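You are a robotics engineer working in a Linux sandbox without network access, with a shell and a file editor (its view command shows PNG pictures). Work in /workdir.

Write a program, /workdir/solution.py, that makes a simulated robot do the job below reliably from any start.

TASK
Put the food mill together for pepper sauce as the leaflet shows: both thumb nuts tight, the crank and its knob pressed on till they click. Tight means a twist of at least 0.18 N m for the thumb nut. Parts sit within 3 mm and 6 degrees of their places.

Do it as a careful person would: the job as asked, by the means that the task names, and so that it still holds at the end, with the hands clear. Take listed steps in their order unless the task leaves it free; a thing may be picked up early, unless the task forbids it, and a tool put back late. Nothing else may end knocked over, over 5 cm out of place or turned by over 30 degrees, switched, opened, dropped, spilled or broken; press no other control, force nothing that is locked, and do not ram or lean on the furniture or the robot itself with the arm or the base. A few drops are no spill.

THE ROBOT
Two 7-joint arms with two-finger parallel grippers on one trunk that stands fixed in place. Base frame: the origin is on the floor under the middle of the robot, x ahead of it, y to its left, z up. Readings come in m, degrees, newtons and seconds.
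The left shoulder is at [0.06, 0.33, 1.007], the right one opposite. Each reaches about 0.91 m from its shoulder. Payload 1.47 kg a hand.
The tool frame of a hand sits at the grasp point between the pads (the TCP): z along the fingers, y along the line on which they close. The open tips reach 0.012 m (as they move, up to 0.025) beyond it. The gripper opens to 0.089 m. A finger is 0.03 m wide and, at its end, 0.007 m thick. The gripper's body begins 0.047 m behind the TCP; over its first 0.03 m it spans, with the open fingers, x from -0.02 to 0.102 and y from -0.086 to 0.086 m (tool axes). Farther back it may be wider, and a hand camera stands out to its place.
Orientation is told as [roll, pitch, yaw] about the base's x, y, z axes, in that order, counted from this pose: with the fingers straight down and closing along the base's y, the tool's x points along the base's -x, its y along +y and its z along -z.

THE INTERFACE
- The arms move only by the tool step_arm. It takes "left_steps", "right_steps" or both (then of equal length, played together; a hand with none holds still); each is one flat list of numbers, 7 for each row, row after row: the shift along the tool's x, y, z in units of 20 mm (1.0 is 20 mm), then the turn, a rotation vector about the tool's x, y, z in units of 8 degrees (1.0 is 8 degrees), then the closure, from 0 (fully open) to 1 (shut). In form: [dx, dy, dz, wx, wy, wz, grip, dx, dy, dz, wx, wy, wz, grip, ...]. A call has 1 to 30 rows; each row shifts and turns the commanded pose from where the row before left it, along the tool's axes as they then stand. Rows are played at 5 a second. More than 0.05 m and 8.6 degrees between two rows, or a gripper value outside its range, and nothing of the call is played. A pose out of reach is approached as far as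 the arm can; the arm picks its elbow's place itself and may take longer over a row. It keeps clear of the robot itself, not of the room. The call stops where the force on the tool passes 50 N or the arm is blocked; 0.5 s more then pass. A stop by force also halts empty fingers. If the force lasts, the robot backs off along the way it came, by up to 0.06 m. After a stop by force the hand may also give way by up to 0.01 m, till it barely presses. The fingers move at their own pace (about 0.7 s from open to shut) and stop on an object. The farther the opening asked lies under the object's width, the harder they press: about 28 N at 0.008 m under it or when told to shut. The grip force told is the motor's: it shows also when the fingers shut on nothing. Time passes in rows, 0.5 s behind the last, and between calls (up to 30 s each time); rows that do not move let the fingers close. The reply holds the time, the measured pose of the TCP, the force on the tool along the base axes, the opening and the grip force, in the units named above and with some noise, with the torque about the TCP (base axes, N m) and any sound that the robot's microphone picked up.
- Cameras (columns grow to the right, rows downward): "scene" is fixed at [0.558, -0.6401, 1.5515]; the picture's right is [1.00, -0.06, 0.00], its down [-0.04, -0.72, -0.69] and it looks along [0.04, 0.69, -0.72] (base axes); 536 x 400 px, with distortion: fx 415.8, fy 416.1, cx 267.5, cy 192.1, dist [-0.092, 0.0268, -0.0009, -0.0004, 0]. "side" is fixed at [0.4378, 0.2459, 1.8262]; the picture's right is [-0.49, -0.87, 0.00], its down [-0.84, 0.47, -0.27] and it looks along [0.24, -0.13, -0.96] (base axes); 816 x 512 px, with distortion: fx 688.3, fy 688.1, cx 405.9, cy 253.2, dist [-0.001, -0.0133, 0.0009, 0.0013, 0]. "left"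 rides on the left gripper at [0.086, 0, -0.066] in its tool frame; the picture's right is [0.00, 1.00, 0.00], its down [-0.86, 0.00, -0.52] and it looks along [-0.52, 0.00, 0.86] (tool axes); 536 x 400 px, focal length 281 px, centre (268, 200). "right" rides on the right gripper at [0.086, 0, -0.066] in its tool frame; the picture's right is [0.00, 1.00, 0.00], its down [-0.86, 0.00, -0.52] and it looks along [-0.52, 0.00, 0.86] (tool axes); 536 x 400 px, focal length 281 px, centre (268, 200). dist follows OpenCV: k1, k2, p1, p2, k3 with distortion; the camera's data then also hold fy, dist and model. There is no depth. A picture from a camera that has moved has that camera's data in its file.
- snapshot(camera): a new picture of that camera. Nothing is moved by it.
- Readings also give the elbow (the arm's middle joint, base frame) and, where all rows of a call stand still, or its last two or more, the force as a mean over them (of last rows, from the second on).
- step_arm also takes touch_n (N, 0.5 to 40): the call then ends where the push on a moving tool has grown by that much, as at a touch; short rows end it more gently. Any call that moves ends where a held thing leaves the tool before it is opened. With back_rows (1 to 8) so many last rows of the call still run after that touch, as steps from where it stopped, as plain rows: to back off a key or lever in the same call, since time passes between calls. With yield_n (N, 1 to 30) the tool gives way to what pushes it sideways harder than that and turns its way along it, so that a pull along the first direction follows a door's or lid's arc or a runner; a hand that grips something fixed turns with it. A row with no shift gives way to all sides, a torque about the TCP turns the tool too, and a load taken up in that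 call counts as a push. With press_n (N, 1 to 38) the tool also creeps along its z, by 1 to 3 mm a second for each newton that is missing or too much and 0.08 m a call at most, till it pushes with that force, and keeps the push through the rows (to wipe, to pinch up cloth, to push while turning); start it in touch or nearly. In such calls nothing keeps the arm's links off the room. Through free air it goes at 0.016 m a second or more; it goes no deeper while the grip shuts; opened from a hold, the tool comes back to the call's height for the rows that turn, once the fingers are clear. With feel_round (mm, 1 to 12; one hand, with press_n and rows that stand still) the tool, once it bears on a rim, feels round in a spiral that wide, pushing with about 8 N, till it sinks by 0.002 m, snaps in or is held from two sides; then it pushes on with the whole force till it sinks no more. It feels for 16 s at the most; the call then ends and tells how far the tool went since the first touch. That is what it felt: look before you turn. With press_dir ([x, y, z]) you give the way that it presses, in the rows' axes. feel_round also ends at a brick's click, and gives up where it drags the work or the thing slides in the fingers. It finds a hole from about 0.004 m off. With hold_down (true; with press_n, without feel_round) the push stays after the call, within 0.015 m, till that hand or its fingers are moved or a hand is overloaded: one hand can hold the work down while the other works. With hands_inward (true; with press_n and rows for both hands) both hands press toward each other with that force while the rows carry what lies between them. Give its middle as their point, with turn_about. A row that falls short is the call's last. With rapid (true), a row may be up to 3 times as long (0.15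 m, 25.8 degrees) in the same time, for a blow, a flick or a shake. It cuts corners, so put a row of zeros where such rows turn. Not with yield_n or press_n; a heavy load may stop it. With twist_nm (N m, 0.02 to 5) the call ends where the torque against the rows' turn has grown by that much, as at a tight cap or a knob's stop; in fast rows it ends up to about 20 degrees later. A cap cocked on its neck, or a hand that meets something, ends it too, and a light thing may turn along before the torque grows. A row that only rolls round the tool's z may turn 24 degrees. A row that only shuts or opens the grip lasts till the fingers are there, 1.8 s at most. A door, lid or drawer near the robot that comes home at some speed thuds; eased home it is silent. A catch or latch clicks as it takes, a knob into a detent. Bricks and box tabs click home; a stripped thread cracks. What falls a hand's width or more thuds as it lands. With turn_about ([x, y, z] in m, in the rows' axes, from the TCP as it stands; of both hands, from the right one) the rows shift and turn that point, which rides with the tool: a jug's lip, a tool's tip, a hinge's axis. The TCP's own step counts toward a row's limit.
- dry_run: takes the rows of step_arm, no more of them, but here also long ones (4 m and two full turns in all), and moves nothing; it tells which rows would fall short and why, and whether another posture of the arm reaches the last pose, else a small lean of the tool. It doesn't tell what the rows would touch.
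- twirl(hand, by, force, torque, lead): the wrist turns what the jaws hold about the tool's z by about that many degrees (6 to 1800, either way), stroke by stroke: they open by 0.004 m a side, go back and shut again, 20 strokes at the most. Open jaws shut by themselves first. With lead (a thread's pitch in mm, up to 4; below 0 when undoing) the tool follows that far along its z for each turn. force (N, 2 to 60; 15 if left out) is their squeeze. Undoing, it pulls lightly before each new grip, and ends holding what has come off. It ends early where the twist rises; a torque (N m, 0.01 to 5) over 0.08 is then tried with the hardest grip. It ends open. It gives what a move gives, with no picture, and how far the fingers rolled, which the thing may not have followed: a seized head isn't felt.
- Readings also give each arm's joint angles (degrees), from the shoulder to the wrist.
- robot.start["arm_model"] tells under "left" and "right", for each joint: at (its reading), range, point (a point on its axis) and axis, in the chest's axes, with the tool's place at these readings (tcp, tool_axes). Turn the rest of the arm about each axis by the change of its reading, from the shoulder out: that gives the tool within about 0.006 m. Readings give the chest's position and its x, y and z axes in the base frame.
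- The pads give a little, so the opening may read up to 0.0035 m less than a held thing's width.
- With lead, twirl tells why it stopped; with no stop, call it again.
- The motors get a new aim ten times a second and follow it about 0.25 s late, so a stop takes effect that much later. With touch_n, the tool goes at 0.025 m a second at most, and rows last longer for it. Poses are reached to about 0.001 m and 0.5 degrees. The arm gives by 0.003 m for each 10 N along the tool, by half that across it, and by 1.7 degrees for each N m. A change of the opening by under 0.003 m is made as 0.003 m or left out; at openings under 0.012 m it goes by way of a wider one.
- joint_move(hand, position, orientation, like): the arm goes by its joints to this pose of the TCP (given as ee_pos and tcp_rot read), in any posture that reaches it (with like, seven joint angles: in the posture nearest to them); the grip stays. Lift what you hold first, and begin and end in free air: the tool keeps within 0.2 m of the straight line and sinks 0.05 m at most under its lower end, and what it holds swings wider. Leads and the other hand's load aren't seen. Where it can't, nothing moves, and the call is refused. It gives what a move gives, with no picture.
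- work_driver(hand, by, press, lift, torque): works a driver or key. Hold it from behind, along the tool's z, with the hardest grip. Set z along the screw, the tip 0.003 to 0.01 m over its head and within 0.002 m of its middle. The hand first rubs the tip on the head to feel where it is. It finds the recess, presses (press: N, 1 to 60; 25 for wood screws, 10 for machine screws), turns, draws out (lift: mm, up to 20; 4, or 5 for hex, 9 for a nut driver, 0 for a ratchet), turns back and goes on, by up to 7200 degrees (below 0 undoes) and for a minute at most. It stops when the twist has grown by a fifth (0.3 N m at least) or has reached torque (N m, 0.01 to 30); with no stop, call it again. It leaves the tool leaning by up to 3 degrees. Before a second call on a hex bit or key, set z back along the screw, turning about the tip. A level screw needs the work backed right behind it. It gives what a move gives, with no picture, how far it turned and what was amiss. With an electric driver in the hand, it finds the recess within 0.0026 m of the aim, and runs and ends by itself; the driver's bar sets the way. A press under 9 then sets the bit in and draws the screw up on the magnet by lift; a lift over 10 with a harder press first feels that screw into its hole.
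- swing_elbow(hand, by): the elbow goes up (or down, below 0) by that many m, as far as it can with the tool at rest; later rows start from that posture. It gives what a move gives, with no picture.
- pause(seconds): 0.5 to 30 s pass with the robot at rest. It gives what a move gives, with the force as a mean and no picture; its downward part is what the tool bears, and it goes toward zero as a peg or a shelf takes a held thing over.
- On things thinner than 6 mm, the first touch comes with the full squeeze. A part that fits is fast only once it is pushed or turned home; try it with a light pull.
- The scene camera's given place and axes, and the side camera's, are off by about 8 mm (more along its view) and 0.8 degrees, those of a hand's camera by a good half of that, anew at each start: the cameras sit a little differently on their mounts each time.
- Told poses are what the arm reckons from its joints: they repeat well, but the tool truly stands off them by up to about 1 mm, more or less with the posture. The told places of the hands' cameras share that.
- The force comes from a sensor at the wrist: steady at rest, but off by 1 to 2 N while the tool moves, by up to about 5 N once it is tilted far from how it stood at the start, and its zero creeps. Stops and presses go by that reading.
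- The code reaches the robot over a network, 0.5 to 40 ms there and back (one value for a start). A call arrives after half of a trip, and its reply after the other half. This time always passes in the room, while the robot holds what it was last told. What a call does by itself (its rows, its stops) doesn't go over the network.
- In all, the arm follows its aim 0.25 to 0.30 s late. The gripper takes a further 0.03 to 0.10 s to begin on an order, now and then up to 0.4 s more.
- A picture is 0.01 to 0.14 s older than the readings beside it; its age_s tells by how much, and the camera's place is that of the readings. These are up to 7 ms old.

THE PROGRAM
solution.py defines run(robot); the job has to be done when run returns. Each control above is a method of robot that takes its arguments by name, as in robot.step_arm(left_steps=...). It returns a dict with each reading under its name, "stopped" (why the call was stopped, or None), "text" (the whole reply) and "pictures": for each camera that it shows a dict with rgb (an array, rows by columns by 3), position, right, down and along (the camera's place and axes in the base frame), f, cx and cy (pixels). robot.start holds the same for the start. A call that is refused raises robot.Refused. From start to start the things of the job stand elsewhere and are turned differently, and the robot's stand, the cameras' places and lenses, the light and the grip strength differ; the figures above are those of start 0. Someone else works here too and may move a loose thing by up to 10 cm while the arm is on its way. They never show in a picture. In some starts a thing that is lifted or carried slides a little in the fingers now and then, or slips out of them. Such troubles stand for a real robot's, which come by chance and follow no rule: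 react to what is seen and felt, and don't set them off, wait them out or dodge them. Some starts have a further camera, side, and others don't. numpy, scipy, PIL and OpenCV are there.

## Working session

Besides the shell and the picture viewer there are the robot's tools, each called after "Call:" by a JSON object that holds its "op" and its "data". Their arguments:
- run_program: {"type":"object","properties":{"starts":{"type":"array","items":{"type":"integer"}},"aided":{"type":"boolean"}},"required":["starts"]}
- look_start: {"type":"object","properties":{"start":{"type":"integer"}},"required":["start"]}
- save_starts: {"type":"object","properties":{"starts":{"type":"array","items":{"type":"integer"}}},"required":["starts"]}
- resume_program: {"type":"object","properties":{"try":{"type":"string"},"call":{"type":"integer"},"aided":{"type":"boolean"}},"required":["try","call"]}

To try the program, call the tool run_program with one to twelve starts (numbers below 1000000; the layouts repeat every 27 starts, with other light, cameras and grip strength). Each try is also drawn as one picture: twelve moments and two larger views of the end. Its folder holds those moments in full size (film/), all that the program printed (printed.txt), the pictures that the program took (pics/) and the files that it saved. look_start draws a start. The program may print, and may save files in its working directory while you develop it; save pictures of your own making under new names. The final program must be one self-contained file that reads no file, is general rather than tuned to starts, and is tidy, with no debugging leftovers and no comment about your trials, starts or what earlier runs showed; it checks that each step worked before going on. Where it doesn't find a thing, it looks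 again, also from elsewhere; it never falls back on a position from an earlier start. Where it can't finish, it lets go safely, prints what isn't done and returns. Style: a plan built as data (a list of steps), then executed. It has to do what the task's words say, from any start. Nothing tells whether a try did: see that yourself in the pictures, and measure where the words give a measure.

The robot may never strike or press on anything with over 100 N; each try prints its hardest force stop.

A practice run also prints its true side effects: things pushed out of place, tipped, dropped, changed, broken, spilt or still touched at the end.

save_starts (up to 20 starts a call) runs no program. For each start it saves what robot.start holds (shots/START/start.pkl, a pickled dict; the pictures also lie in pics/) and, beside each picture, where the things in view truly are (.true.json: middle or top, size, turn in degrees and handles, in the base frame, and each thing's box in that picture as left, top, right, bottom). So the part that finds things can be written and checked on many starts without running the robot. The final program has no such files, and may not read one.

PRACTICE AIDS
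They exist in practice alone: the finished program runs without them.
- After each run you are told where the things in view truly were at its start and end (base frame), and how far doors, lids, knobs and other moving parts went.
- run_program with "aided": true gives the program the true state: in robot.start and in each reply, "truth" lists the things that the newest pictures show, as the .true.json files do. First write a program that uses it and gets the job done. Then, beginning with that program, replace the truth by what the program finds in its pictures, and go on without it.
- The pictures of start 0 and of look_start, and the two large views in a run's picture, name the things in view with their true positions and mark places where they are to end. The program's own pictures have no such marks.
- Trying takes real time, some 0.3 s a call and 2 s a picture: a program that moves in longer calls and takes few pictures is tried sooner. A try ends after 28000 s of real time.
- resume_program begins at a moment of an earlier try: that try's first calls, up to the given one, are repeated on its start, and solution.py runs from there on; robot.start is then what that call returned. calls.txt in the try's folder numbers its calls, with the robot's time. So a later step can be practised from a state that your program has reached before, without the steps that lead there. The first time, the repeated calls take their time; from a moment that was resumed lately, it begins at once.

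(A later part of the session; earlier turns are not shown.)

```bash
cd /workdir && cat src/e_grips.py
```

```text
# ---------------------------------------------------------------- choosing grips

SPARE = 0.014       # by which the fingers open wider than a part
HEADROOM = 0.015    # under a hand and its load on their way
TILTS = range(0, 41, 5)
ALL_TILTS = range(-35, 61, 5)


def placed(kind, tool, floors):
    """Shift the tool, in a part's frame, so that the pads bear on as much of the part as they can.

    The fingers stay over all floors, each given by its upward direction and its height. None if they get no hold.
    """
    axes, tip = tool[:3, :3], tip_reach(kind.width)
    line = np.linspace(*kind.band, 12)[:, None] * UP
    spots = lattice((-0.03, 0.03, MM), (0, 0, 1), (tip - 0.03, tip + 0.02, MM / 2))
    places = line.mean(0) - spots @ axes.T
    on_pad = (line - places[:, None]) @ axes
    depth = np.clip(np.minimum(0.0146 - np.abs(on_pad[..., 0]), tip - on_pad[..., 2]), 0, 0.004)
    for up, height in floors:
        depth[places @ up + np.min(finger_shape(kind.width).corners @ axes.T @ up) < height] = -1
    best = np.argmax(depth.mean(1) - 0.03 * norm(spots - [0, 0, tip - 0.016], axis=1))
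    return shift(places[best] - tool[:3, 3]) @ tool if depth[best].max() > 0.003 else None


@lru_cache(maxsize=None)
def grip(kind, azimuth, tilt, offset=0.0):
    """The tool's pose in the frame of an upright part that it holds."""
    if azimuth or offset:
        return shift([offset, 0, 0]) @ yaw(azimuth) @ grip(kind, 0, tilt)
    return placed(kind, attitude(0, tilt), [(UP, kind.low)])


def poke(azimuth, tilt):
    """The tool's pose when the lowest spot of its shut fingers is at the origin."""
    corners = apply(attitude(azimuth, tilt), finger_shape(0.0).corners)
    return shift(-corners[corners[:, 2] < corners[:, 2].min() + 0.3 * MM].mean(0)) @ attitude(azimuth, tilt)


def clear_of(part, tool, gap):
    """The tool's pose, raised until the fingers are by a gap higher than the part."""
    tips = apply(tool, finger_shape(part.kind.width).corners)[:, 2].min()
    return raised(tool, part.kind.extent(part.pose)[1] + gap - tips)


@dataclass
class Carry:
    cost: float
    arm: Arm
    grip: np.ndarray
    goal: np.ndarray
    detour: bool = False    # the goal is on the table


def cheapest(carries):
    return sorted((carry for carry in carries if carry.cost < np.inf), key=lambda carry: carry.cost)


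class Planner:
    """Chooses the arm and the grip for handling a part, within reach and clear of all other parts."""

    def __init__(self, scene, arms, part):
        self.arms, self.part, self.kind = arms, part, part.kind
        others = scene.known(but=part)
        self.tight, self.roomy, self.wide = Relief(others, 0.004, 0), Relief(others, 0.01), Relief(others, 0.03)
        self.loose = [other for other in others if not other.fitted]
        self.ceiling = scene.top(but=part) + HEADROOM

    def cost(self, arm, tool, opening, foot):
        """Of bringing the tool down to a pose from above; foot is the height of what it carries there."""
        strain = max(arm.strain(tool), arm.strain(raised(tool, max(self.ceiling - foot, 0.02))))
        if strain == np.inf:
            return strain
        hand = apply(tool, np.r_[hand_skin(opening), WRIST.skin(0.02)] if lean(tool) < 139 else hand_skin(opening))
        if self.tight.clearance(hand) < 0:
            return np.inf
        return strain + 2 * (self.roomy.clearance(hand) < 0)

    def grip_cost(self, arm, pose, hold):
        return self.cost(arm, pose @ hold, self.kind.width + SPARE, pose[2, 3])

    def carry(self, start, goal, twist=0, tilts=TILTS):
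        """The best way to take the upright part from start to goal and to twist it there, if there is one."""
        kind, options = self.kind, []
        for arm, tilt, offset in itertools.product(self.arms, tilts, kind.offsets):
            holds = [grip(kind, azimuth, tilt, offset) for azimuth in kind.azimuths]
            picks = cheapest(Carry(self.grip_cost(arm, start, hold), arm, hold, start) for hold in holds)
            for pick, end in itertools.product(picks if kind.repeat else picks[:1], kind.alike(goal)):
                put = max(self.grip_cost(arm, end @ yaw(-turn), pick.grip) for turn in {0, twist})
                ease = abs(tilt - 15) / 15 + abs(offset) / 0.015 + angle_between(start, end) / 120
                options.append(Carry(pick.cost + put + ease, arm, pick.grip, end))
        return next(iter(cheapest(options)), None)

    def free_poses(self, pose):
        """Poses, the same way up as this one, at which the part has room on the table; the nearest first."""
        places = lattice((0.58, 0.79, 0.03), (-0.36, 0.42, 0.03), (0, 0, 1))
        pose = on_table(self.kind, pose)
        middle = apply(pose, self.kind.shape.skin(0.009)).mean(0) * [1, 1, 0]
        for place in sorted(places, key=lambda place: norm(place - [max(middle[0], 0.67), middle[1], 0])):
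            for turn in sorted(range(-180, 180, 15), key=abs) if self.kind.period(pose) else (0,):
                there = shift(place) @ yaw(turn) @ shift(-middle) @ pose
                points = apply(there, self.kind.shape.skin(0.009))
                if points[:, 0].min() > AREA_X[0] + 0.03 and self.wide.clearance(points) > -MM:
                    yield there

    def set_downs(self, arm, hold, pose):
        """Ways to put the part down on the table, held as given and the same way up as in this pose."""
        for goal in self.free_poses(pose):
            fingers = apply(goal @ hold, finger_shape(self.kind.width).corners)
            goal = raised(goal, max(TABLE + 0.002 - fingers[:, 2].min(), 0))
            cost = self.grip_cost(arm, goal, hold)
            if cost < 4:
                yield Carry(cost, arm, hold, goal, detour=True)

    def relay(self, goal, twist):
        """A way to take the part to a place on the table from which it can be taken to goal."""
        start = self.part.pose
        for pose in self.free_poses(start) if self.carry(start, start, tilts=ALL_TILTS) else ():
            onward = self.carry(pose, goal, twist)
            first = onward and onward.cost < 5 and self.carry(start, pose, tilts=ALL_TILTS)
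            if first:
                return replace(first, detour=True)
        return None

    def tippings(self, start, angle):
        """Ways to pick the part up from start and to tip it toward upright by an angle, or so nearly that it falls."""
        kind, options = self.kind, []

        def floor(pose, clear):
            return pose[2, :3], np.min(kind.shape.corners @ pose[2, :3]) + clear

        along = heading(start[:3, 2] if lean(start) < 170 else start[:3, 0])
        for azimuth, turn in itertools.product(along + np.arange(0, 360, 15), {angle, -angle}):
            hinge = (inv(start) @ attitude(azimuth, 0))[:3, 1]
            tipped = attitude(0, turn) @ inv(attitude(azimuth, 0)) @ start
            astride = kind is CRANK and abs(hinge[1]) > 0.99 and tipped[2, 0] > -0.1    # of the crank's arm
            across = abs(hinge[2]) < 0.05 and (kind is not CRANK or abs(hinge[0]) > 0.99 or astride)
            if not across or abs(lean(start) - angle - lean(tipped)) > 4:
                continue
            for tilt in ALL_TILTS:
                last_tilt = np.clip(tilt + turn, ALL_TILTS[0], ALL_TILTS[-1])
                short, tool = abs(tilt + turn - last_tilt), inv(start) @ attitude(azimuth, tilt)
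                end = attitude(azimuth, last_tilt) @ inv(tool)
                end[:3, 3] = start[:3, 3]
                floors = [floor(start, 0.002), floor(end, -0.003)]
                if kind.repeat and not astride:
                    floors.append((UP, kind.band[0]))
                hold = placed(kind, tool, floors) if short <= 25 else None
                for arm in self.arms if hold is not None else ():
                    options.append(Carry(self.grip_cost(arm, start, hold) + short / 10, arm, hold, end))
        return cheapest(options)

    def righting(self):
        """A way to turn a fallen part a quarter nearer to upright, or else to lay it so that this can be done."""
        start = self.part.pose
        angle = lean(start) if lean(start) < 135 else 90
        for now in (angle, 0):
            for pick in self.tippings(start, now)[:8]:
                for carry in self.set_downs(pick.arm, pick.grip, pick.goal):
                    if now or self.tippings(on_table(self.kind, carry.goal), angle):
                        return carry
        return None

    def slides(self, goals):
        """Ways to slide the bowl, held by an ear, to those of the goals to which its way over the table is free."""
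        start, loose = self.part.pose, Relief(self.loose, 0.004)
        holds = [grip(BOWL, *how) for how in itertools.product(BOWL.azimuths, TILTS, BOWL.offsets)]
        picks = cheapest(Carry(self.cost(arm, start @ hold, BOWL.width + SPARE, TABLE + BOWL.low), arm, hold, start)
                         for arm, hold in itertools.product(self.arms, holds))
        for goal in goals:
            lifted = raised(goal, self.ceiling - TABLE - BOWL.low)
            for carry in cheapest(Carry(pick.cost + pick.arm.strain(lifted @ pick.grip), pick.arm, pick.grip, goal)
                                  for pick in picks)[:1]:
                bulk = np.r_[BOWL.shape.skin(0.006), apply(carry.grip, hand_skin(BOWL.width))]
                swept = np.concatenate([apply(pose, bulk) for pose in between(start, goal, 0.01, 5)])
                if swept[:, 0].min() > AREA_X[0] + 0.025 and loose.clearance(swept) > -0.003:
                    yield carry

    def strokes(self):
        """Arm, tilt, first azimuth and length of the longest strokes by which the part can be turned clockwise."""
        place, options = shift(self.part.pose[:3, 3]), []
        for arm, tilt in itertools.product(self.arms, TILTS):
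            ahead = 15 * round(heading(place[:3, 3] - arm.shoulder) / 15)
            for half in range(0, 121, 15):
                if max(self.grip_cost(arm, place, grip(self.kind, ahead + a, tilt)) for a in (half, -half)) == np.inf:
                    break
                if half >= 30:
                    options.append((2 * half - 2 * tilt, arm, tilt, ahead + half, 2 * half))
        if not options:
            raise DeadEnd(f"no arm can turn the {self.part.name}")
        return max(options, key=lambda option: option[0])[1:]

    def push(self):
        """The arm, and its tool's pose from the part's foot, with which to push on the part's top."""
        top, options = shift(self.part.pose[:3, 3] + UP * self.kind.height), []
        for arm, tilt, azimuth in itertools.product(self.arms, TILTS, range(-30, 91, 15)):
            cost = self.cost(arm, top @ poke(azimuth, tilt), 0.0, top[2, 3])
            options.append((cost + abs(tilt - 10) / 15 - azimuth / 45, arm, poke(azimuth, tilt)))
        cost, arm, tool = min(options, key=lambda option: option[0])
        if cost == np.inf:
            raise DeadEnd(f"no arm can push on the {self.part.name}")
        return arm, raised(tool, self.kind.height)
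```

```bash
cd /workdir && cat src/f_job.py | head -330
```

```text
# ---------------------------------------------------------------- the job

@dataclass(frozen=True)
class Seat:
    """Where a part comes to rest when it is put on. Lengths in mm."""
    base: str
    at: tuple               # in the base's frame
    depth: float            # from where it can first touch anything down to its rest
    studs: float = 0.0      # height over its rest at which it has to find the studs
    twist: float = 0.0      # turn that starts it on a thread
    travel: float = 0.0     # by which it then sinks as it is screwed or pressed home


KINDS = {"bowl": BOWL, "cross bar": BAR, "paddle": PADDLE, "sieve disc": DISC, "left nut": NUT,
         "right nut": NUT, "knob": KNOB, "sleeve": SLEEVE, "crank": CRANK}
SEATS = {
    "sieve disc": Seat("bowl", (0, 0, 59.5), depth=95),
    "paddle": Seat("sieve disc", (0, 0, 2.6), depth=22),
    "sleeve": Seat("paddle", (0, 0, 45.2), depth=74),
    "cross bar": Seat("bowl", (0, 0, EAR_Z), depth=50, studs=19.5),
    "left nut": Seat("bowl", (-STUD_X, 0, 146.8), depth=4, twist=45, travel=6),
    "right nut": Seat("bowl", (STUD_X, 0, 146.8), depth=4, twist=45, travel=6),
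    "crank": Seat("cross bar", (0, 0, 34.4), depth=16, travel=1.5),
    "knob": Seat("crank", (CRANK_PIN_X, 0, 6.3), depth=17, travel=1.5),
}
# From where each hand looks over the table: x, y, azimuth, tilt.
OVER_THE_MILL = (0.66, 0.11, -20, 30)
VIEWPOINTS = {"right": [(0.72, -0.18, 0, 30), (0.59, -0.20, 0, 24)],
              "left": [(0.72, 0.32, 0, 30), (0.59, 0.33, 0, 24), OVER_THE_MILL]}
THREAD_PITCH = 1 * MM
TIGHT_TWIST = 0.21                      # N m
PUSH_FORCES = (10, 17, 24, 31, 38)      # N
ATTEMPTS = 12


class Job:
    def __init__(self, robot):
        self.arms = {side: Arm(robot, side) for side in VIEWPOINTS}
        self.scene = Scene(KINDS)
        self.mill_place = None

    def planner(self, part):
        return Planner(self.scene, list(self.arms.values()), part)

    # ---- getting about

    def aloft(self, arm, tool):
        """The pose, raised as far as needed for the hand and its load to pass over everything."""
        lowest = apply(tool, arm.bulk())[:, 2].min()
        return raised(tool, max(self.scene.top(but=arm.load) + HEADROOM - lowest, 0))

    def fly(self, arm, goal, opening=None):
        """Go up, across and down to goal: empty over everything, with a load no higher than it takes."""
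        ends = np.array([[*pose[:3, 3], heading(pose[:3, 0]), tilt_of(pose)] for pose in (arm.pose, goal)])
        change = ends[1] - ends[0]
        stations = np.linspace(*ends, int(max(norm(change[:2]) / arm.pace, norm(change[3:]) / 8)) + 2)
        tools = [shift(station[:3]) @ attitude(*station[3:]) for station in stations]
        if arm.load:
            relief, bulk = Relief(self.scene.known(but=arm.load), arm.pace), arm.bulk()
            heights = [tool[2, 3] + HEADROOM - relief.clearance(apply(tool, bulk)) for tool in tools]
        else:
            heights = [self.aloft(arm, tool)[2, 3] for tool in tools]
        heights = maximum_filter1d(heights, 3)
        heights[[0, -1]] = np.maximum(heights[[0, -1]], ends[:, 2])
        stations[:, 2] = np.minimum(np.maximum.accumulate(heights), np.maximum.accumulate(heights[::-1])[::-1])
        arm.move(*(arm.within_reach(station[:3], *station[3:]) for station in stations))
        if opening is not None:
            arm.set_opening(opening)
        if apart(arm.aim, goal) > MM or angle_between(arm.aim, goal) > 0.5:
            arm.move(goal)

    def park(self, but=None):
        for arm in self.arms.values():
            if arm is not but and apart(arm.pose, arm.home) > 0.02:
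                self.fly(arm, arm.home)

    def travel(self, arm, goal, opening=None):
        self.park(but=arm)
        self.fly(arm, goal, opening)

    # ---- looking

    def look_from(self, side, x, y, azimuth, tilt):
        arm = self.arms[side]
        goal = self.aloft(arm, arm.within_reach([x, y, TABLE + 0.275], azimuth, tilt))
        self.travel(arm, goal, None if arm.load else FULL_OPENING)
        return arm.look()

    def lookouts(self, near, inwards):
        """Pictures from the viewpoints, nearest to a point first, moved inward (1), outward (-1) or not (0)."""
        busy = [side for side, arm in self.arms.items() if arm.load]
        places = [(side, *place) for side in busy or VIEWPOINTS for place in VIEWPOINTS[side]]
        places.sort(key=lambda place: np.hypot(place[1] + 0.04 - near[0], place[2] - near[1]))
        for inward, (side, x, y, azimuth, tilt) in itertools.product(inwards, places):
            aside = -inward * np.sign(y)
            yield self.look_from(side, x, y + 0.17 * aside, azimuth + 20 * aside, tilt)

    def look_at_mill(self, arm):
        """Take a picture and bring the mill and the hand's load up to date."""
        scene, view = self.scene, arm.look()
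        if arm.load:
            scene.track_held(arm, view)
        if not scene.track_mill(view):
            found = any(scene.spot_mill(view) for view in self.lookouts(scene.bowl.pose[:3, 3], (1, 0, -1)))
            raise Trouble("the bowl isn't where it was" if found else "the bowl is nowhere to be seen")
        return view

    def check_fitted(self, arm, part):
        if not self.scene.track_fitted(part, self.look_at_mill(arm)):
            part.lose()
            raise Trouble(f"the {part.name} doesn't show on its seat")

    def seat_pose(self, part, turned_as):
        """The part's pose on its seat: of those that look alike, the one that is turned most like a given one."""
        seat, repeat = SEATS[part.name], part.kind.repeat
        place = apply(self.scene.parts[seat.base].pose, np.array(seat.at) * MM) - UP * part.sunk
        turn, ahead = heading(turned_as[:3, 0]), heading(self.scene.bowl.pose[:3, 0])
        return shift(place) @ yaw(turn + wrap(ahead - turn, repeat) if repeat else turn)

    def found_on_seat(self, part):
        """Look closely at a missing part's seat. Tells whether the part is on it."""
        pose = self.seat_pose(part, self.scene.bowl.pose)
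        access = self.planner(part).carry(pose, pose)
        if not access:
            return False
        self.travel(access.arm, raised(pose @ access.grip, 0.06), FULL_OPENING)
        return self.scene.spot_fitted(part, self.look_at_mill(access.arm), pose)

    def find(self, part):
        def found_on_table(inward):
            return self.scene.spot(part, list(self.lookouts(part.last_seen, [inward])))

        if not (found_on_table(0) or part.strayed and self.found_on_seat(part) or any(map(found_on_table, (1, -1)))):
            raise DeadEnd(f"the {part.name} is nowhere to be seen")

    # ---- handling

    def reach_round(self, arm, part, tool):
        """Lower the open fingers to either side of a part."""
        arm.move(clear_of(part, tool, 0.006), within=0.001)
        if arm.feel(tool, force=6):
            raise Trouble(f"the fingers met something on their way round the {part.name}")

    def close_on(self, arm, part):
        arm.set_opening(0)
        if abs(arm.opening - part.kind.width) > 0.003:
            part.strayed = True
            raise Trouble(f"the fingers didn't get hold of the {part.name}")

    def let_go(self, arm, part):
        arm.load = None
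        arm.set_opening(part.kind.width + SPARE)
        arm.move(clear_of(part, arm.pose, 0.02))

    def take(self, part, carry):
        arm, planned = carry.arm, part.pose
        self.travel(arm, clear_of(part, planned @ carry.grip, 0.03), part.kind.width + SPARE)
        view = arm.look()
        if not self.scene.track_loose(part, view):
            part.lose()
            raise Trouble(f"the {part.name} isn't where it was")
        self.scene.review(view)
        if (apart(planned, part.pose) > 0.025 or angle_between(planned, part.pose) > 25
                or self.planner(part).grip_cost(arm, part.pose, carry.grip) == np.inf):
            raise Trouble(f"the {part.name} needs another grip")
        self.reach_round(arm, part, part.pose @ carry.grip)
        self.close_on(arm, part)
        arm.load, arm.load_in_tool, part.sunk = part, inv(carry.grip), 0.0

    def set_down(self, carry):
        arm, part, tool = carry.arm, carry.arm.load, carry.goal @ carry.grip
        self.travel(arm, raised(tool, HEADROOM))
        arm.feel(raised(tool, -0.008), force=4)
        self.let_go(arm, part)
        part.pose = settled(part.kind, carry.goal)
        if not self.scene.track_loose(part, arm.look()):
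            part.lose()

    def line_up(self, arm):
        """Bring the hand's load straight over its seat. Gives the tool's pose with the load seated."""
        part, seat = arm.load, SEATS[arm.load.name]
        for _ in range(4):
            view = self.look_at_mill(arm)
            if seat.base == "crank":
                self.scene.track_fitted(self.scene.parts[seat.base], view)
            tool = self.seat_pose(part, part.pose) @ inv(arm.load_in_tool)
            if Relief(self.scene.known(but=part), 0.002).clearance(apply(tool, hand_skin(part.kind.width))) < -MM:
                raise Trouble(f"the {part.name} can't be put on as it lies in the fingers")
            hover = raised(tool, (seat.depth + 6) * MM)
            if apart(arm.pose, hover) < 0.002 and angle_between(arm.pose, hover) < 2:
                break
            arm.move(hover, within=0.001)
        return tool

    def lower_onto_seat(self, arm):
        part, seat = arm.load, SEATS[arm.load.name]
        for _ in range(3):
            tool, hover = self.line_up(arm), arm.pose
            way = [raised(tool, (seat.depth + 2) * MM)]
            if seat.studs:
                axis, sway = self.seat_pose(part, part.pose)[:3, 3], (0, 0.7, 1.4, 0.7, 0, -0.7, -1.4, -0.7, 0, 0.7, 0)
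                way += [raised(about(axis, yaw(a)) @ tool, (seat.studs - 0.6 * i) * MM) for i, a in enumerate(sway)]
            arm.feel(*way, raised(tool, -0.005), force=8 if seat.studs else 4)
            part.clicked = arm.heard_click
            if seat.twist:
                self.turn(arm, part, seat.twist, TIGHT_TWIST, drift=-0.0015 * UP)
            self.look_at_mill(arm)
            seen_there = apart(part.pose, self.seat_pose(part, part.pose)) < 0.005 and lean(part.pose) < 6
            if part.clicked or seen_there and arm.pose[2, 3] < tool[2, 3] + 0.003:
                return
            if seat.twist:
                self.turn(arm, part, -seat.twist)
            arm.move(hover)
        raise Trouble(f"the {part.name} doesn't go down onto its seat")

    def slide_mill(self, carry):
        arm, bowl = carry.arm, self.scene.bowl
        self.travel(arm, clear_of(bowl, bowl.pose @ carry.grip, 0.03), BOWL.width + SPARE)
        self.look_at_mill(arm)
        self.reach_round(arm, bowl, bowl.pose @ carry.grip)
        self.close_on(arm, bowl)
        arm.feel(carry.goal @ carry.grip, force=15)
        reached = arm.pose @ inv(carry.grip)
        self.scene.move_mill(on_table(BOWL, shift(reached[:3, 3]) @ yaw(heading(reached[:3, 0]))))
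        self.let_go(arm, bowl)
        self.look_at_mill(arm)

    def restore_mill(self):
        """Slide the mill back to its place if it has left it."""
        bowl = self.scene.bowl
        if apart(bowl.pose, self.mill_place) > 0.025 or angle_between(bowl.pose, self.mill_place) > 15:
            for carry in self.planner(bowl).slides([self.mill_place]):
                self.slide_mill(carry)

    def next_move(self, part):
        """How to carry a loose part to its seat; failing that, how to stand it up or to lay it elsewhere."""
        planner, goal, twist = self.planner(part), self.seat_pose(part, part.pose), SEATS[part.name].twist
        if lean(part.pose) > 5:
            return planner.righting()
        return planner.carry(part.pose, goal, twist) or planner.relay(goal, twist)

    def room_for(self, part):
        """How to slide the mill away from a part, by no more than it takes for a hand to get at that part."""
        scene, start = self.scene, self.scene.bowl.pose
        goals = [shift(move) @ start for move in sorted(lattice((-0.12, 0, 0.04), (-0.24, 0.24, 0.04), (0, 0, 1)), key=norm)]
        least = max(apart(start, part.pose) + 0.02, 0.15)
        for carry in self.planner(scene.bowl).slides(goal for goal in goals if apart(goal, part.pose) > least):
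            scene.move_mill(carry.goal)
            helps = self.next_move(part)
            scene.move_mill(start)
            if helps:
                return carry
        part.lose()
        raise Trouble(f"no hand gets at the {part.name} where it lies")

    def fetch(self, part):
        """Find a part and pick it up; before that, make room, stand it up or lay it elsewhere if need be.

        Gives the way to carry it to its seat, or None if it is there already.
        """
        for _ in range(8):
            if part.pose is None:
                self.find(part)
            if part.fitted:
                return None
            carry = self.next_move(part)
            if not carry:
                self.slide_mill(self.room_for(part))
                continue
            self.take(part, carry)
            if not carry.detour:
                return carry
            self.set_down(carry)
        raise Trouble(f"the {part.name} doesn't stand ready")

    def turn(self, arm, nut, angle, twist=None, drift=np.zeros(3)):
        """Turn the hand clockwise round a nut, following its thread. Tells whether the twist grew by that much."""
        upright = lean(arm.aim) > 178
        centre, axis, step = (arm.aim[:3, 3], arm.aim[:3, 2], 23) if upright else (nut.pose[:3, 3], -UP, 8.4)
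        way = [shift((axis * THREAD_PITCH * angle / 360 + drift) * u) @ about(centre, spin(axis * angle * u)) @ arm.aim
               for u in np.linspace(0, 1, int(abs(angle) / step) + 2)[1:]]
        return arm.follow(way, **({"twist_nm": twist} if twist else {}))

    def recover(self):
        """Put down what a hand holds, and take the hands up from the work."""
        for arm in self.arms.values():
            if arm.load:
                part, hold = arm.load, inv(arm.load_in_tool)
                carry = next(self.planner(part).set_downs(arm, hold, settled(part.kind, part.pose)), None)
                if not carry:
                    raise DeadEnd(f"there is no room to put the {part.name} down")
                self.set_down(carry)
            elif arm.closure == 1 and arm.opening > 0.003:
                arm.set_opening(arm.opening + SPARE)
            self.fly(arm, self.aloft(arm, arm.pose))

    # ---- the steps

    def survey(self):
        for arm in self.arms.values():
            if arm.mount is None:
                arm.unfold()
        views = [self.look_from(side, *place) for side, places in VIEWPOINTS.items() for place in places]
        for part in self.scene.parts.values():
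            if part.pose is None and not self.scene.spot(part, views):
                self.find(part)
        left, right, shoulder = self.scene.parts["left nut"], self.scene.parts["right nut"], self.arms["left"].shoulder
        left.pose, right.pose = sorted((left.pose, right.pose), key=lambda pose: norm(pose[:3, 3] - shoulder))
        self.mill_place = self.scene.bowl.pose

    def put(self, name):
        part, seat = self.scene.parts[name], SEATS[name]
        carry = self.fetch(part)
        if carry:
            arm = carry.arm
            self.travel(arm, raised(carry.goal @ carry.grip, seat.depth * MM + HEADROOM))
            self.lower_onto_seat(arm)
            part.pose, part.fitted = self.seat_pose(part, part.pose), True
            self.let_go(arm, part)
            self.check_fitted(arm, part)
        self.restore_mill()

    def tighten(self, name):
        """Run a nut down, stroke by stroke, until it has twice resisted the twist that counts as tight."""
        self.put(name)
        nut, travel = self.scene.parts[name], SEATS[name].travel * MM
        arm, tilt, azimuth, stroke = self.planner(nut).strokes()
        hold, opening = grip(NUT, azimuth, tilt), NUT.width + SPARE
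        self.travel(arm, raised(shift(nut.pose[:3, 3]) @ hold, 0.03), opening)
        self.check_fitted(arm, nut)
```

```bash
cd /workdir && cat src/f_job.py | tail -n +331; cat dev/dbg.py dev/drop.py
```

```text
        self.reach_round(arm, nut, shift(nut.pose[:3, 3]) @ hold)
        first, refusals = nut.pose, 0
        for _ in range(int(9 * 360 / stroke) + 4):
            self.check_fitted(arm, nut)
            tool = shift(nut.pose[:3, 3]) @ hold
            if apart(arm.pose, tool) > 0.001 or angle_between(arm.pose, tool) > 1:
                arm.move(tool)
            idle_twist = arm.twist
            self.close_on(arm, nut)
            if refusals == 2:
                break
            # The light bowl follows the fingers, so each stroke also leads it back to its place.
            drift = np.clip((first - nut.pose)[:3, 3] * [0.5, 0.5, 0], -0.0015, 0.0015)
            resisted = self.turn(arm, nut, stroke, max(TIGHT_TWIST - (arm.twist - idle_twist), 0.05), drift)
            turned = wrap(azimuth - heading(arm.pose[:3, 0]) - 120) + 120
            nut.sink(min(nut.sunk + THREAD_PITCH * turned / 360, travel))
            refusals = resisted * (refusals + 1 if turned < 55 else 1)
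            arm.set_opening(opening)
            self.turn(arm, nut, -turned)
        else:
            raise Trouble(f"the {name} doesn't get tight")
        bowl_before = self.scene.bowl.pose
        for _ in range(2):      # on until the pads slip or the bowl turns along
            if angle_between(bowl_before, self.scene.bowl.pose) < 2:
                self.turn(arm, nut, 25)
                self.look_at_mill(arm)
        self.let_go(arm, nut)
        if nut.sunk < travel - 0.002:
            raise Trouble(f"the {name} is stuck above the bar")

    def press(self, name):
        """Push on a part with the shut fingers, harder and harder, until it clicks."""
        self.put(name)
        part = self.scene.parts[name]
        if not part.clicked:
            arm, hold = self.planner(part).push()
            self.travel(arm, raised(shift(part.pose[:3, 3]) @ hold, 0.02), part.kind.width + SPARE)
            self.check_fitted(arm, part)
            tool = shift(part.pose[:3, 3]) @ hold
            arm.set_opening(0)
            if not arm.feel(raised(tool, 0.008), raised(tool, -0.008), force=3):
                raise Trouble(f"the fingers missed the {name}")
            for force in PUSH_FORCES:
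                if arm.heard_click:
                    break
                sideways = ((tool - arm.pose)[:3, 3] + 0.3 * MM * arm.force) * [1, 1, 0]
                arm.aim = arm.pose
                arm.follow([shift(np.clip(sideways, -0.002, 0.002)) @ arm.pose] * 5,
                           press_n=force, press_dir=(-arm.pose[2, :3]).tolist(), hold_down=True)
            part.clicked = arm.heard_click
            arm.move(raised(tool, 0.02))
        if not part.clicked:
            raise Trouble(f"the {name} didn't click")
        part.sink(SEATS[name].travel * MM)

    def straighten(self):
        """Turn the crank by its knob until it lies along the bar."""
        self.press("knob")
        crank, knob = self.scene.parts["crank"], self.scene.parts["knob"]
        access = self.planner(knob).carry(knob.pose, knob.pose)
        if not access:
            raise DeadEnd("no hand gets at the knob")
        arm = access.arm
        self.travel(arm, clear_of(knob, knob.pose @ access.grip, 0.03), KNOB.width + SPARE)
        for _ in range(4):
            self.check_fitted(arm, knob)
            hub = self.seat_pose(crank, crank.pose)
            askew = wrap(heading((knob.pose - hub)[:3, 3]) - heading(hub[:3, 0]))
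            if abs(askew) < 2:
                return
            tool, motion = knob.pose @ access.grip, about(hub[:3, 3], yaw(-askew))
            self.reach_round(arm, knob, tool)
            self.close_on(arm, knob)
            arm.move(motion @ tool)
            crank.pose, knob.pose = hub, motion @ knob.pose
            self.let_go(arm, knob)
        raise Trouble("the crank doesn't stay along the bar")


@dataclass(frozen=True)
class Step:
    text: str
    action: object
    arguments: tuple = ()


PLAN = [
    Step("find the parts", Job.survey),
    Step("put the sieve disc into the bowl", Job.put, ("sieve disc",)),
    Step("put the paddle on the disc's pin", Job.put, ("paddle",)),
    Step("put the sleeve on the shaft", Job.put, ("sleeve",)),
    Step("put the cross bar on", Job.put, ("cross bar",)),
    Step("start the left thumb nut", Job.put, ("left nut",)),
    Step("tighten the left thumb nut", Job.tighten, ("left nut",)),
    Step("start the right thumb nut", Job.put, ("right nut",)),
    Step("tighten the right thumb nut", Job.tighten, ("right nut",)),
    Step("put the crank on the shaft", Job.put, ("crank",)),
    Step("press the crank till it clicks", Job.press, ("crank",)),
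    Step("put the knob on the crank", Job.put, ("knob",)),
    Step("press the knob till it clicks", Job.press, ("knob",)),
    Step("see that the crank lies along the bar", Job.straighten),
    Step("take the hands clear", Job.park),
]


def carry_out(robot, job, step):
    """Attempt a step until it works, and print what gets in its way. Tells whether it worked."""
    for attempt in range(ATTEMPTS):
        try:
            if attempt:
                job.recover()
            step.action(job, *step.arguments)
        except (Trouble, robot.Refused) as trouble:
            print(f"  trouble: {trouble}")
            if isinstance(trouble, DeadEnd):
                break
        else:
            print(f"done: {step.text}")
            return True
    return False


def run(robot):
    job = Job(robot)
    for number, step in enumerate(PLAN):
        if not carry_out(robot, job, step):
            for way_out in (Step("let go", Job.recover), PLAN[-1]):
                carry_out(robot, job, way_out)
            print("not done:", "; ".join(rest.text for rest in PLAN[number:-1]))
            return
    print("The food mill is put together.")


# ======== debugging wrapper (not part of the final program)
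import pickle as _pk, time as _tm, traceback as _tb
_N={'food mill bowl':BOWL,'sieve disc':DISC,'mill paddle':PADDLE,'spacer sleeve':SLEEVE,'cross bar':BAR,'thumb nut':NUT,'mill crank':CRANK,'crank knob':KNOB}
_S=dict(t=0,truth=[],log=[],f=None,job=None,n=0,tr=[])
def _d(*a): _S['f'].write(f"{_S['t']:.0f} "+' '.join(str(x) for x in a)+'\n'); _S['f'].flush()
def _v(x,k=1): return '['+' '.join(f'{y:.{k}f}' for y in x)+']'
def _err(part,pose):
    if pose is None: return ''
    c=part.kind.shape.corners; mid=(c.min(0)+c.max(0))/2
    if part.kind is PADDLE: mid[:2]=0
    p=apply(pose,mid); ts=[t for t in _S['truth'] or [] if _N.get(t['name']) is part.kind]
    if not ts: return f'at{_v(pose[:3,3]*1000,0)} yaw{heading(pose[:3,0]):.0f} lean{lean(pose):.1f}'
    t=min(ts,key=lambda t:norm(p-t['centre']))
    return f"e{_v((p-t['centre'])*1000)}"+(f" a{wrap(heading(pose[:3,0])-t['yaw'],part.kind.repeat):.1f}" if part.kind.repeat else '')+(f" lean{lean(pose):.1f}/{t['tilt']}" if lean(pose)>.8 or t['tilt'] else '')
class _R:
    def __init__(s,r): s.r=r; s.start=r.start; s.Refused=r.Refused
    def __getattr__(s,k):
        def call(**kw):
            r=getattr(s.r,k)(**kw); _S['n']+=1; _S['t']=r.get('time_s',_S['t'])
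            if k=='snapshot':
                _S['truth']=r.get('truth'); j=_S['job']; a=j.arms.get(kw['camera']); pic=dict(r['pictures'][kw['camera']])
                _S['log'].append(dict(tag=f"{_S['t']:.0f}s c{_S['n']}",cam=kw['camera'],pic=pic,truth=r.get('truth'),opening=a and a.opening,mount=a and a.mount,pose=a and a.pose,load=a and a.load and (a.load.name,a.load_in_tool),parts={n:(None if p.pose is None else p.pose.copy(),p.fitted) for n,p in j.scene.parts.items()}))
            else:
                side='left' if 'left_steps' in kw or kw.get('hand')=='left' else 'right'
                ex=[l for l in r['text'].split('\n') if not l.startswith(('left_','right_','chest','time_s')) and 'joints allow' not in l]
                ex=[l.split('; the commanded')[0].replace('the force on the tool changed by as much as was asked','touch').replace('the torque grew by the amount asked','twist')[:200] for l in ex]
                if ex or 'press_n' in kw or 'twist_nm' in kw or 'touch_n' in kw: _d(f"  c{_S['n']}",side[0],{q:v for q,v in kw.items() if q in('press_n','twist_nm','touch_n')},_v(np.array(r[side+'_ee_pos'])*1000),'F',_v(r[side+'_wrist_force']),'Mz',r[side+'_moment'][2],'w',r[side+'_width'],r[side+'_grip_force'],*ex)
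            return r
        return call
def _rec(name):
    f=getattr(Scene,name)
    def g(self,part,*a,**k): m=f(self,part,*a,**k); _S['m']=(part,m); return m
    setattr(Scene,name,g)
_rec('_near'); _rec('_anywhere')
_acc0=Scene._accept
def _acc(part,m,least): _S['m']=(part,m); return _acc0(part,m,least)
Scene._accept=staticmethod(_acc)
def _wrap(name):
    f=getattr(Scene,name)
    def g(self,*a,**k):
        t=_tm.process_time(); _S['m']=(self.bowl,Match(None,-1,-1))
        try: return f(self,*a,**k)
        finally: part,m=_S['m']; _d(f"  v{len(_S['log'])-1}",name,part.name,f'q{m.quality:.2f}/{m.shown:.2f}',_err(part,m.pose),f'{_tm.process_time()-t:.1f}s')
    setattr(Scene,name,g)
for _n in dir(Scene):
    if _n.startswith(('track','spot')): _wrap(_n)
_init0=Job.__init__
def _init(self,robot): _init0(self,robot); _S['job']=self
Job.__init__=_init
_take0=Job.take
def _take(self,part,c): _d('take',part.name,c.arm.side,f'tilt{tilt_of(part.pose@c.grip):.0f}>{tilt_of(c.goal@c.grip):.0f} az{heading((part.pose@c.grip)[:3,0]):.0f}>{heading((c.goal@c.grip)[:3,0]):.0f} from{_v(part.pose[:3,3]*1000,0)} to{_v(c.goal[:3,3]*1000,0)} lean{lean(part.pose):.0f}>{lean(c.goal):.0f} cost{c.cost:.1f}'); return _take0(self,part,c)
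Job.take=_take
_print=print
def print(*a):
    _d(f"c{_S['n']}",*a)
    if not a[0].startswith('done'): _S['tr'].append(f"{_S['t']:.0f} "+' '.join(a).strip()[:110])
    j=_S['job']; _S.setdefault('states',{})[_S['n']]=({n:{k:(v.copy() if isinstance(v,np.ndarray) else v) for k,v in vars(p).items() if k!='kind'} for n,p in j.scene.parts.items()},{s:(a.mount,a.closure,a.load and a.load.name,a.load_in_tool) for s,a in j.arms.items()})
_run0=run
def run(robot):
    _S.update(f=open('dbg.txt','w'),log=[],n=_S.get('n0',0),tr=[]); t=_tm.process_time()
    try:
        _run0(_R(robot))
        if robot.start.get('truth'): _pk.dump((robot.start['truth'],robot.snapshot(camera='scene').get('truth')),open('end.pkl','wb'))
    except Exception: _d(_tb.format_exc()); raise
    finally: _pk.dump(_S['log'],open('log.pkl','wb')); _pk.dump(_S.get('states'),open('states.pkl','wb')); _print('\n'.join(_S['tr'][-12:]),f'cpu {_tm.process_time()-t:.0f}s')
def _resume(folder,call,step):
    parts,arms=_pk.load(open(f'/workdir/runs/{folder}/states.pkl','rb'))[call]; del PLAN[:step]; _S['n0']=call
    def init(self,robot):
        _init(self,robot)
        for n,v in parts.items(): vars(self.scene.parts[n]).update(v)
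        for s,(m,c,l,h) in arms.items(): a=self.arms[s]; a.mount,a.closure,a.load,a.load_in_tool=m,c,l and self.scene.parts[l],h
    Job.__init__=init


# ======== recovery test: lay parts down tumbled on purpose
def _tumble(job,name,near):
    part=job.scene.parts[name]; c=job.fetch(part); arm=c.arm
    rng=np.random.default_rng(int(_S['t']*10)+_S['n'])
    b=job.scene.bowl.pose[:3,3]; sg=1 if arm.side=='left' else -1
    rel=Relief(job.scene.known(but=part),0.012)
    for k in range(3000):
        p=[b[0]+rng.uniform(-.08,.06),b[1]+sg*(rng.uniform(.10,.135+k*2e-5) if near else rng.uniform(.2,.3)),TABLE+.065]
        g=shift(p)@attitude(heading(np.array(p)-arm.shoulder)+rng.uniform(-50,50),rng.choice([-35,65]))
        if arm.strain(g)<np.inf and arm.strain(raised(g,.15))<np.inf and rel.clearance(apply(g,np.r_[arm.bulk(),WRIST.skin(.02)]))>0 and p[0]>.62: break
    job.travel(arm,g); arm.load=None; arm.set_opening(FULL_OPENING); part.lose()
def _rest(job,name):
    part=job.scene.parts[name]; job.fetch(part); job.recover(); job.restore_mill()
PLAN[1:]=[s for n in ('sleeve','right nut','crank','knob') for s in (Step('tumble '+n,_tumble,(n,0)),Step('tumble near '+n,_tumble,(n,1)),Step('rest '+n,_rest,(n,)))]+[PLAN[-1]]
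ATTEMPTS=5
_co=carry_out
def carry_out(robot,job,step):
    if step.arguments and step.arguments[0] in _S.setdefault('dead',[]): return True
    if not _co(robot,job,step):
        print('FAILED',step.text); _S['dead']+=list(step.arguments[:1]); _co(robot,job,Step('let go',Job.recover))
    return True
```

```bash
cd /workdir && ls runs | tail -12 && grep -n -B4 "doesn't reach" runs/020_start*/dbg.txt | cut -c1-330 | head -60; cat dev/sub.py; cat dev/kin.py
```

```text
017_start8
017_start9
018_start3
018_start8
019_start16
019_start17
019_start3
019_start5
019_start8
019_start9
020_start1
020_start2
runs/020_start2/dbg.txt-83-491   c255 r {'touch_n': 6} [561.5 -139.1 776.4] F [0.0 0.5 -0.5] Mz -0.03 w 0.0375 0.2
runs/020_start2/dbg.txt-84-498   c258 r {} [618.0 -18.3 894.7] F [-0.4 0.1 -1.1] Mz 0.01 w 0.0223 27.8 right hand out of reach, approached as far as the arm can: row 2 (row 2: the arm is stretched; short by 0.017 m and 3.0 degrees)
runs/020_start2/dbg.txt-85-498   c259 r {} [617.4 -19.3 893.5] F [-0.4 0.7 -1.0] Mz 0.03 w 0.0223 27.7 right hand out of reach, approached as far as the arm can: row 1 (row 1: the arm is stretched; short by 0.017 m and 3.0 degrees)
runs/020_start2/dbg.txt-86-499   c260 r {} [617.7 -19.4 891.1] F [-0.3 0.4 -1.1] Mz 0.03 w 0.0223 28.1 right hand out of reach, approached as far as the arm can: row 1 (row 1: the arm is stretched; short by 0.015 m and 3.0 degrees)
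runs/020_start2/dbg.txt:87:499 c260   trouble: the right arm doesn't reach its aim
--
runs/020_start2/dbg.txt-92-527   c274 r {'touch_n': 6} [604.1 -123.1 776.0] F [0.5 1.0 -0.1] Mz 0.03 w 0.0368 0.1
runs/020_start2/dbg.txt-93-532   c277 r {} [683.4 -74.3 882.8] F [-0.2 0.6 -0.7] Mz 0.03 w 0.0221 28.4 right hand out of reach, approached as far as the arm can: row 1 (row 1: the arm is stretched; short by 0.004 m and 1.0 degrees)
runs/020_start2/dbg.txt-94-532   c278 r {} [682.0 -73.1 880.3] F [-0.1 0.8 -0.8] Mz 0.01 w 0.0221 28.2 right hand out of reach, approached as far as the arm can: row 1 (row 1: the arm is stretched; short by 0.018 m and 5.0 degrees)
runs/020_start2/dbg.txt-95-533   c279 r {} [681.5 -73.6 878.8] F [-0.3 0.7 -1.1] Mz 0.02 w 0.0221 27.9 right hand out of reach, approached as far as the arm can: row 1 (row 1: the arm is stretched; short by 0.018 m and 5.0 degrees)
runs/020_start2/dbg.txt:96:533 c279   trouble: the right arm doesn't reach its aim
--
runs/020_start2/dbg.txt-101-559   c292 r {'touch_n': 6} [613.0 -122.9 776.6] F [0.8 1.0 -0.1] Mz 0.03 w 0.0368 0.0
runs/020_start2/dbg.txt-102-566   c295 r {} [662.5 -24.4 912.1] F [-0.1 1.1 -1.4] Mz 0.03 w 0.0223 27.6 right hand out of reach, approached as far as the arm can: row 2 (row 2: the arm is stretched; short by 0.016 m and 4.0 degrees)
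runs/020_start2/dbg.txt-103-566   c296 r {} [662.5 -24.8 911.3] F [0.2 0.8 -1.5] Mz 0.02 w 0.0223 27.8 right hand out of reach, approached as far as the arm can: row 1 (row 1: the arm is stretched; short by 0.017 m and 4.0 degrees)
runs/020_start2/dbg.txt-104-567   c297 r {} [661.2 -25.1 910.2] F [0.1 0.8 -1.0] Mz 0.03 w 0.0223 28.2 right hand out of reach, approached as far as the arm can: row 1 (row 1: the arm is stretched; short by 0.016 m and 4.0 degrees)
runs/020_start2/dbg.txt:105:567 c297   trouble: the right arm doesn't reach its aim
def sub(f,a,b):
    import glob
    f=glob.glob(f'/workdir/src/{f}_*.py')[0] if len(f)==1 else f
    s=open(f).read(); assert s.count(a)==1,(f,s.count(a),a); open(f,'w').write(s.replace(a,b))
def span(f,a,b,new):
    import glob
    f=glob.glob(f'/workdir/src/{f}_*.py')[0] if len(f)==1 else f
    s=open(f).read(); i=s.index(a); j=s.index(b,i+1) if b else len(s); open(f,'w').write(s[:i]+new+s[j:])
import numpy as np, pickle
from scipy.spatial.transform import Rotation as Rot
from scipy.optimize import least_squares
R0=np.diag([-1.,1,-1])
def rpy(r): return Rot.from_euler('xyz',r,degrees=True).as_matrix()@R0
class Arm:
    def __init__(s,start,h):
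        m=start['arm_model'][h]; s.m=m
        s.at=np.array(m['at']); s.rng=np.array(m['range']); s.pt=np.array(m['point'])+start['chest position']; s.ax=np.array(m['axis']); s.ax/=np.linalg.norm(s.ax,axis=1)[:,None]
        s.tcp=np.array(m['tcp'])+start['chest position']; s.R=np.array(m['tool_axes']).T
    def fk(s,q):
        R=np.eye(3); t=np.zeros(3)
        Rs=Rot.from_rotvec(s.ax*np.radians(q-s.at)[:,None]).as_matrix()
        for i in range(7):
            t=t+R@(s.pt[i]-Rs[i]@s.pt[i]); R=R@Rs[i]
        return R@s.tcp+t,R@s.R
    def ik(s,p,R,q0=None):
        q0=s.at if q0 is None else q0
        def f(q):
            a,B=s.fk(q); return np.r_[(a-p)*1000,Rot.from_matrix(B@R.T).as_rotvec()*1000,(q-q0)*1e-3]
        r=least_squares(f,q0,bounds=(s.rng[:,0],s.rng[:,1]),max_nfev=100)
        return r.x,np.linalg.norm(r.fun[:6])
if __name__=='__main__':
    st=pickle.load(open('/workdir/shots/0/start.pkl','rb'))
    A=Arm(st,'left')
    print(np.linalg.norm(np.diff(A.pt,axis=0),axis=1),np.linalg.norm(A.tcp-A.pt[-1]))
    for z in(.75,.85,.9,.95,1.0,1.05):
        for tilt in (0,10,20,30,45):
            for r in np.arange(.6,1,.01):
                q,e=A.ik(np.array([.06+r,.33,z]),rpy([0,-tilt,0]))
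                if e>.5: break
            print(z,tilt,round(r-.01,2),end=' | ')
        print()
```

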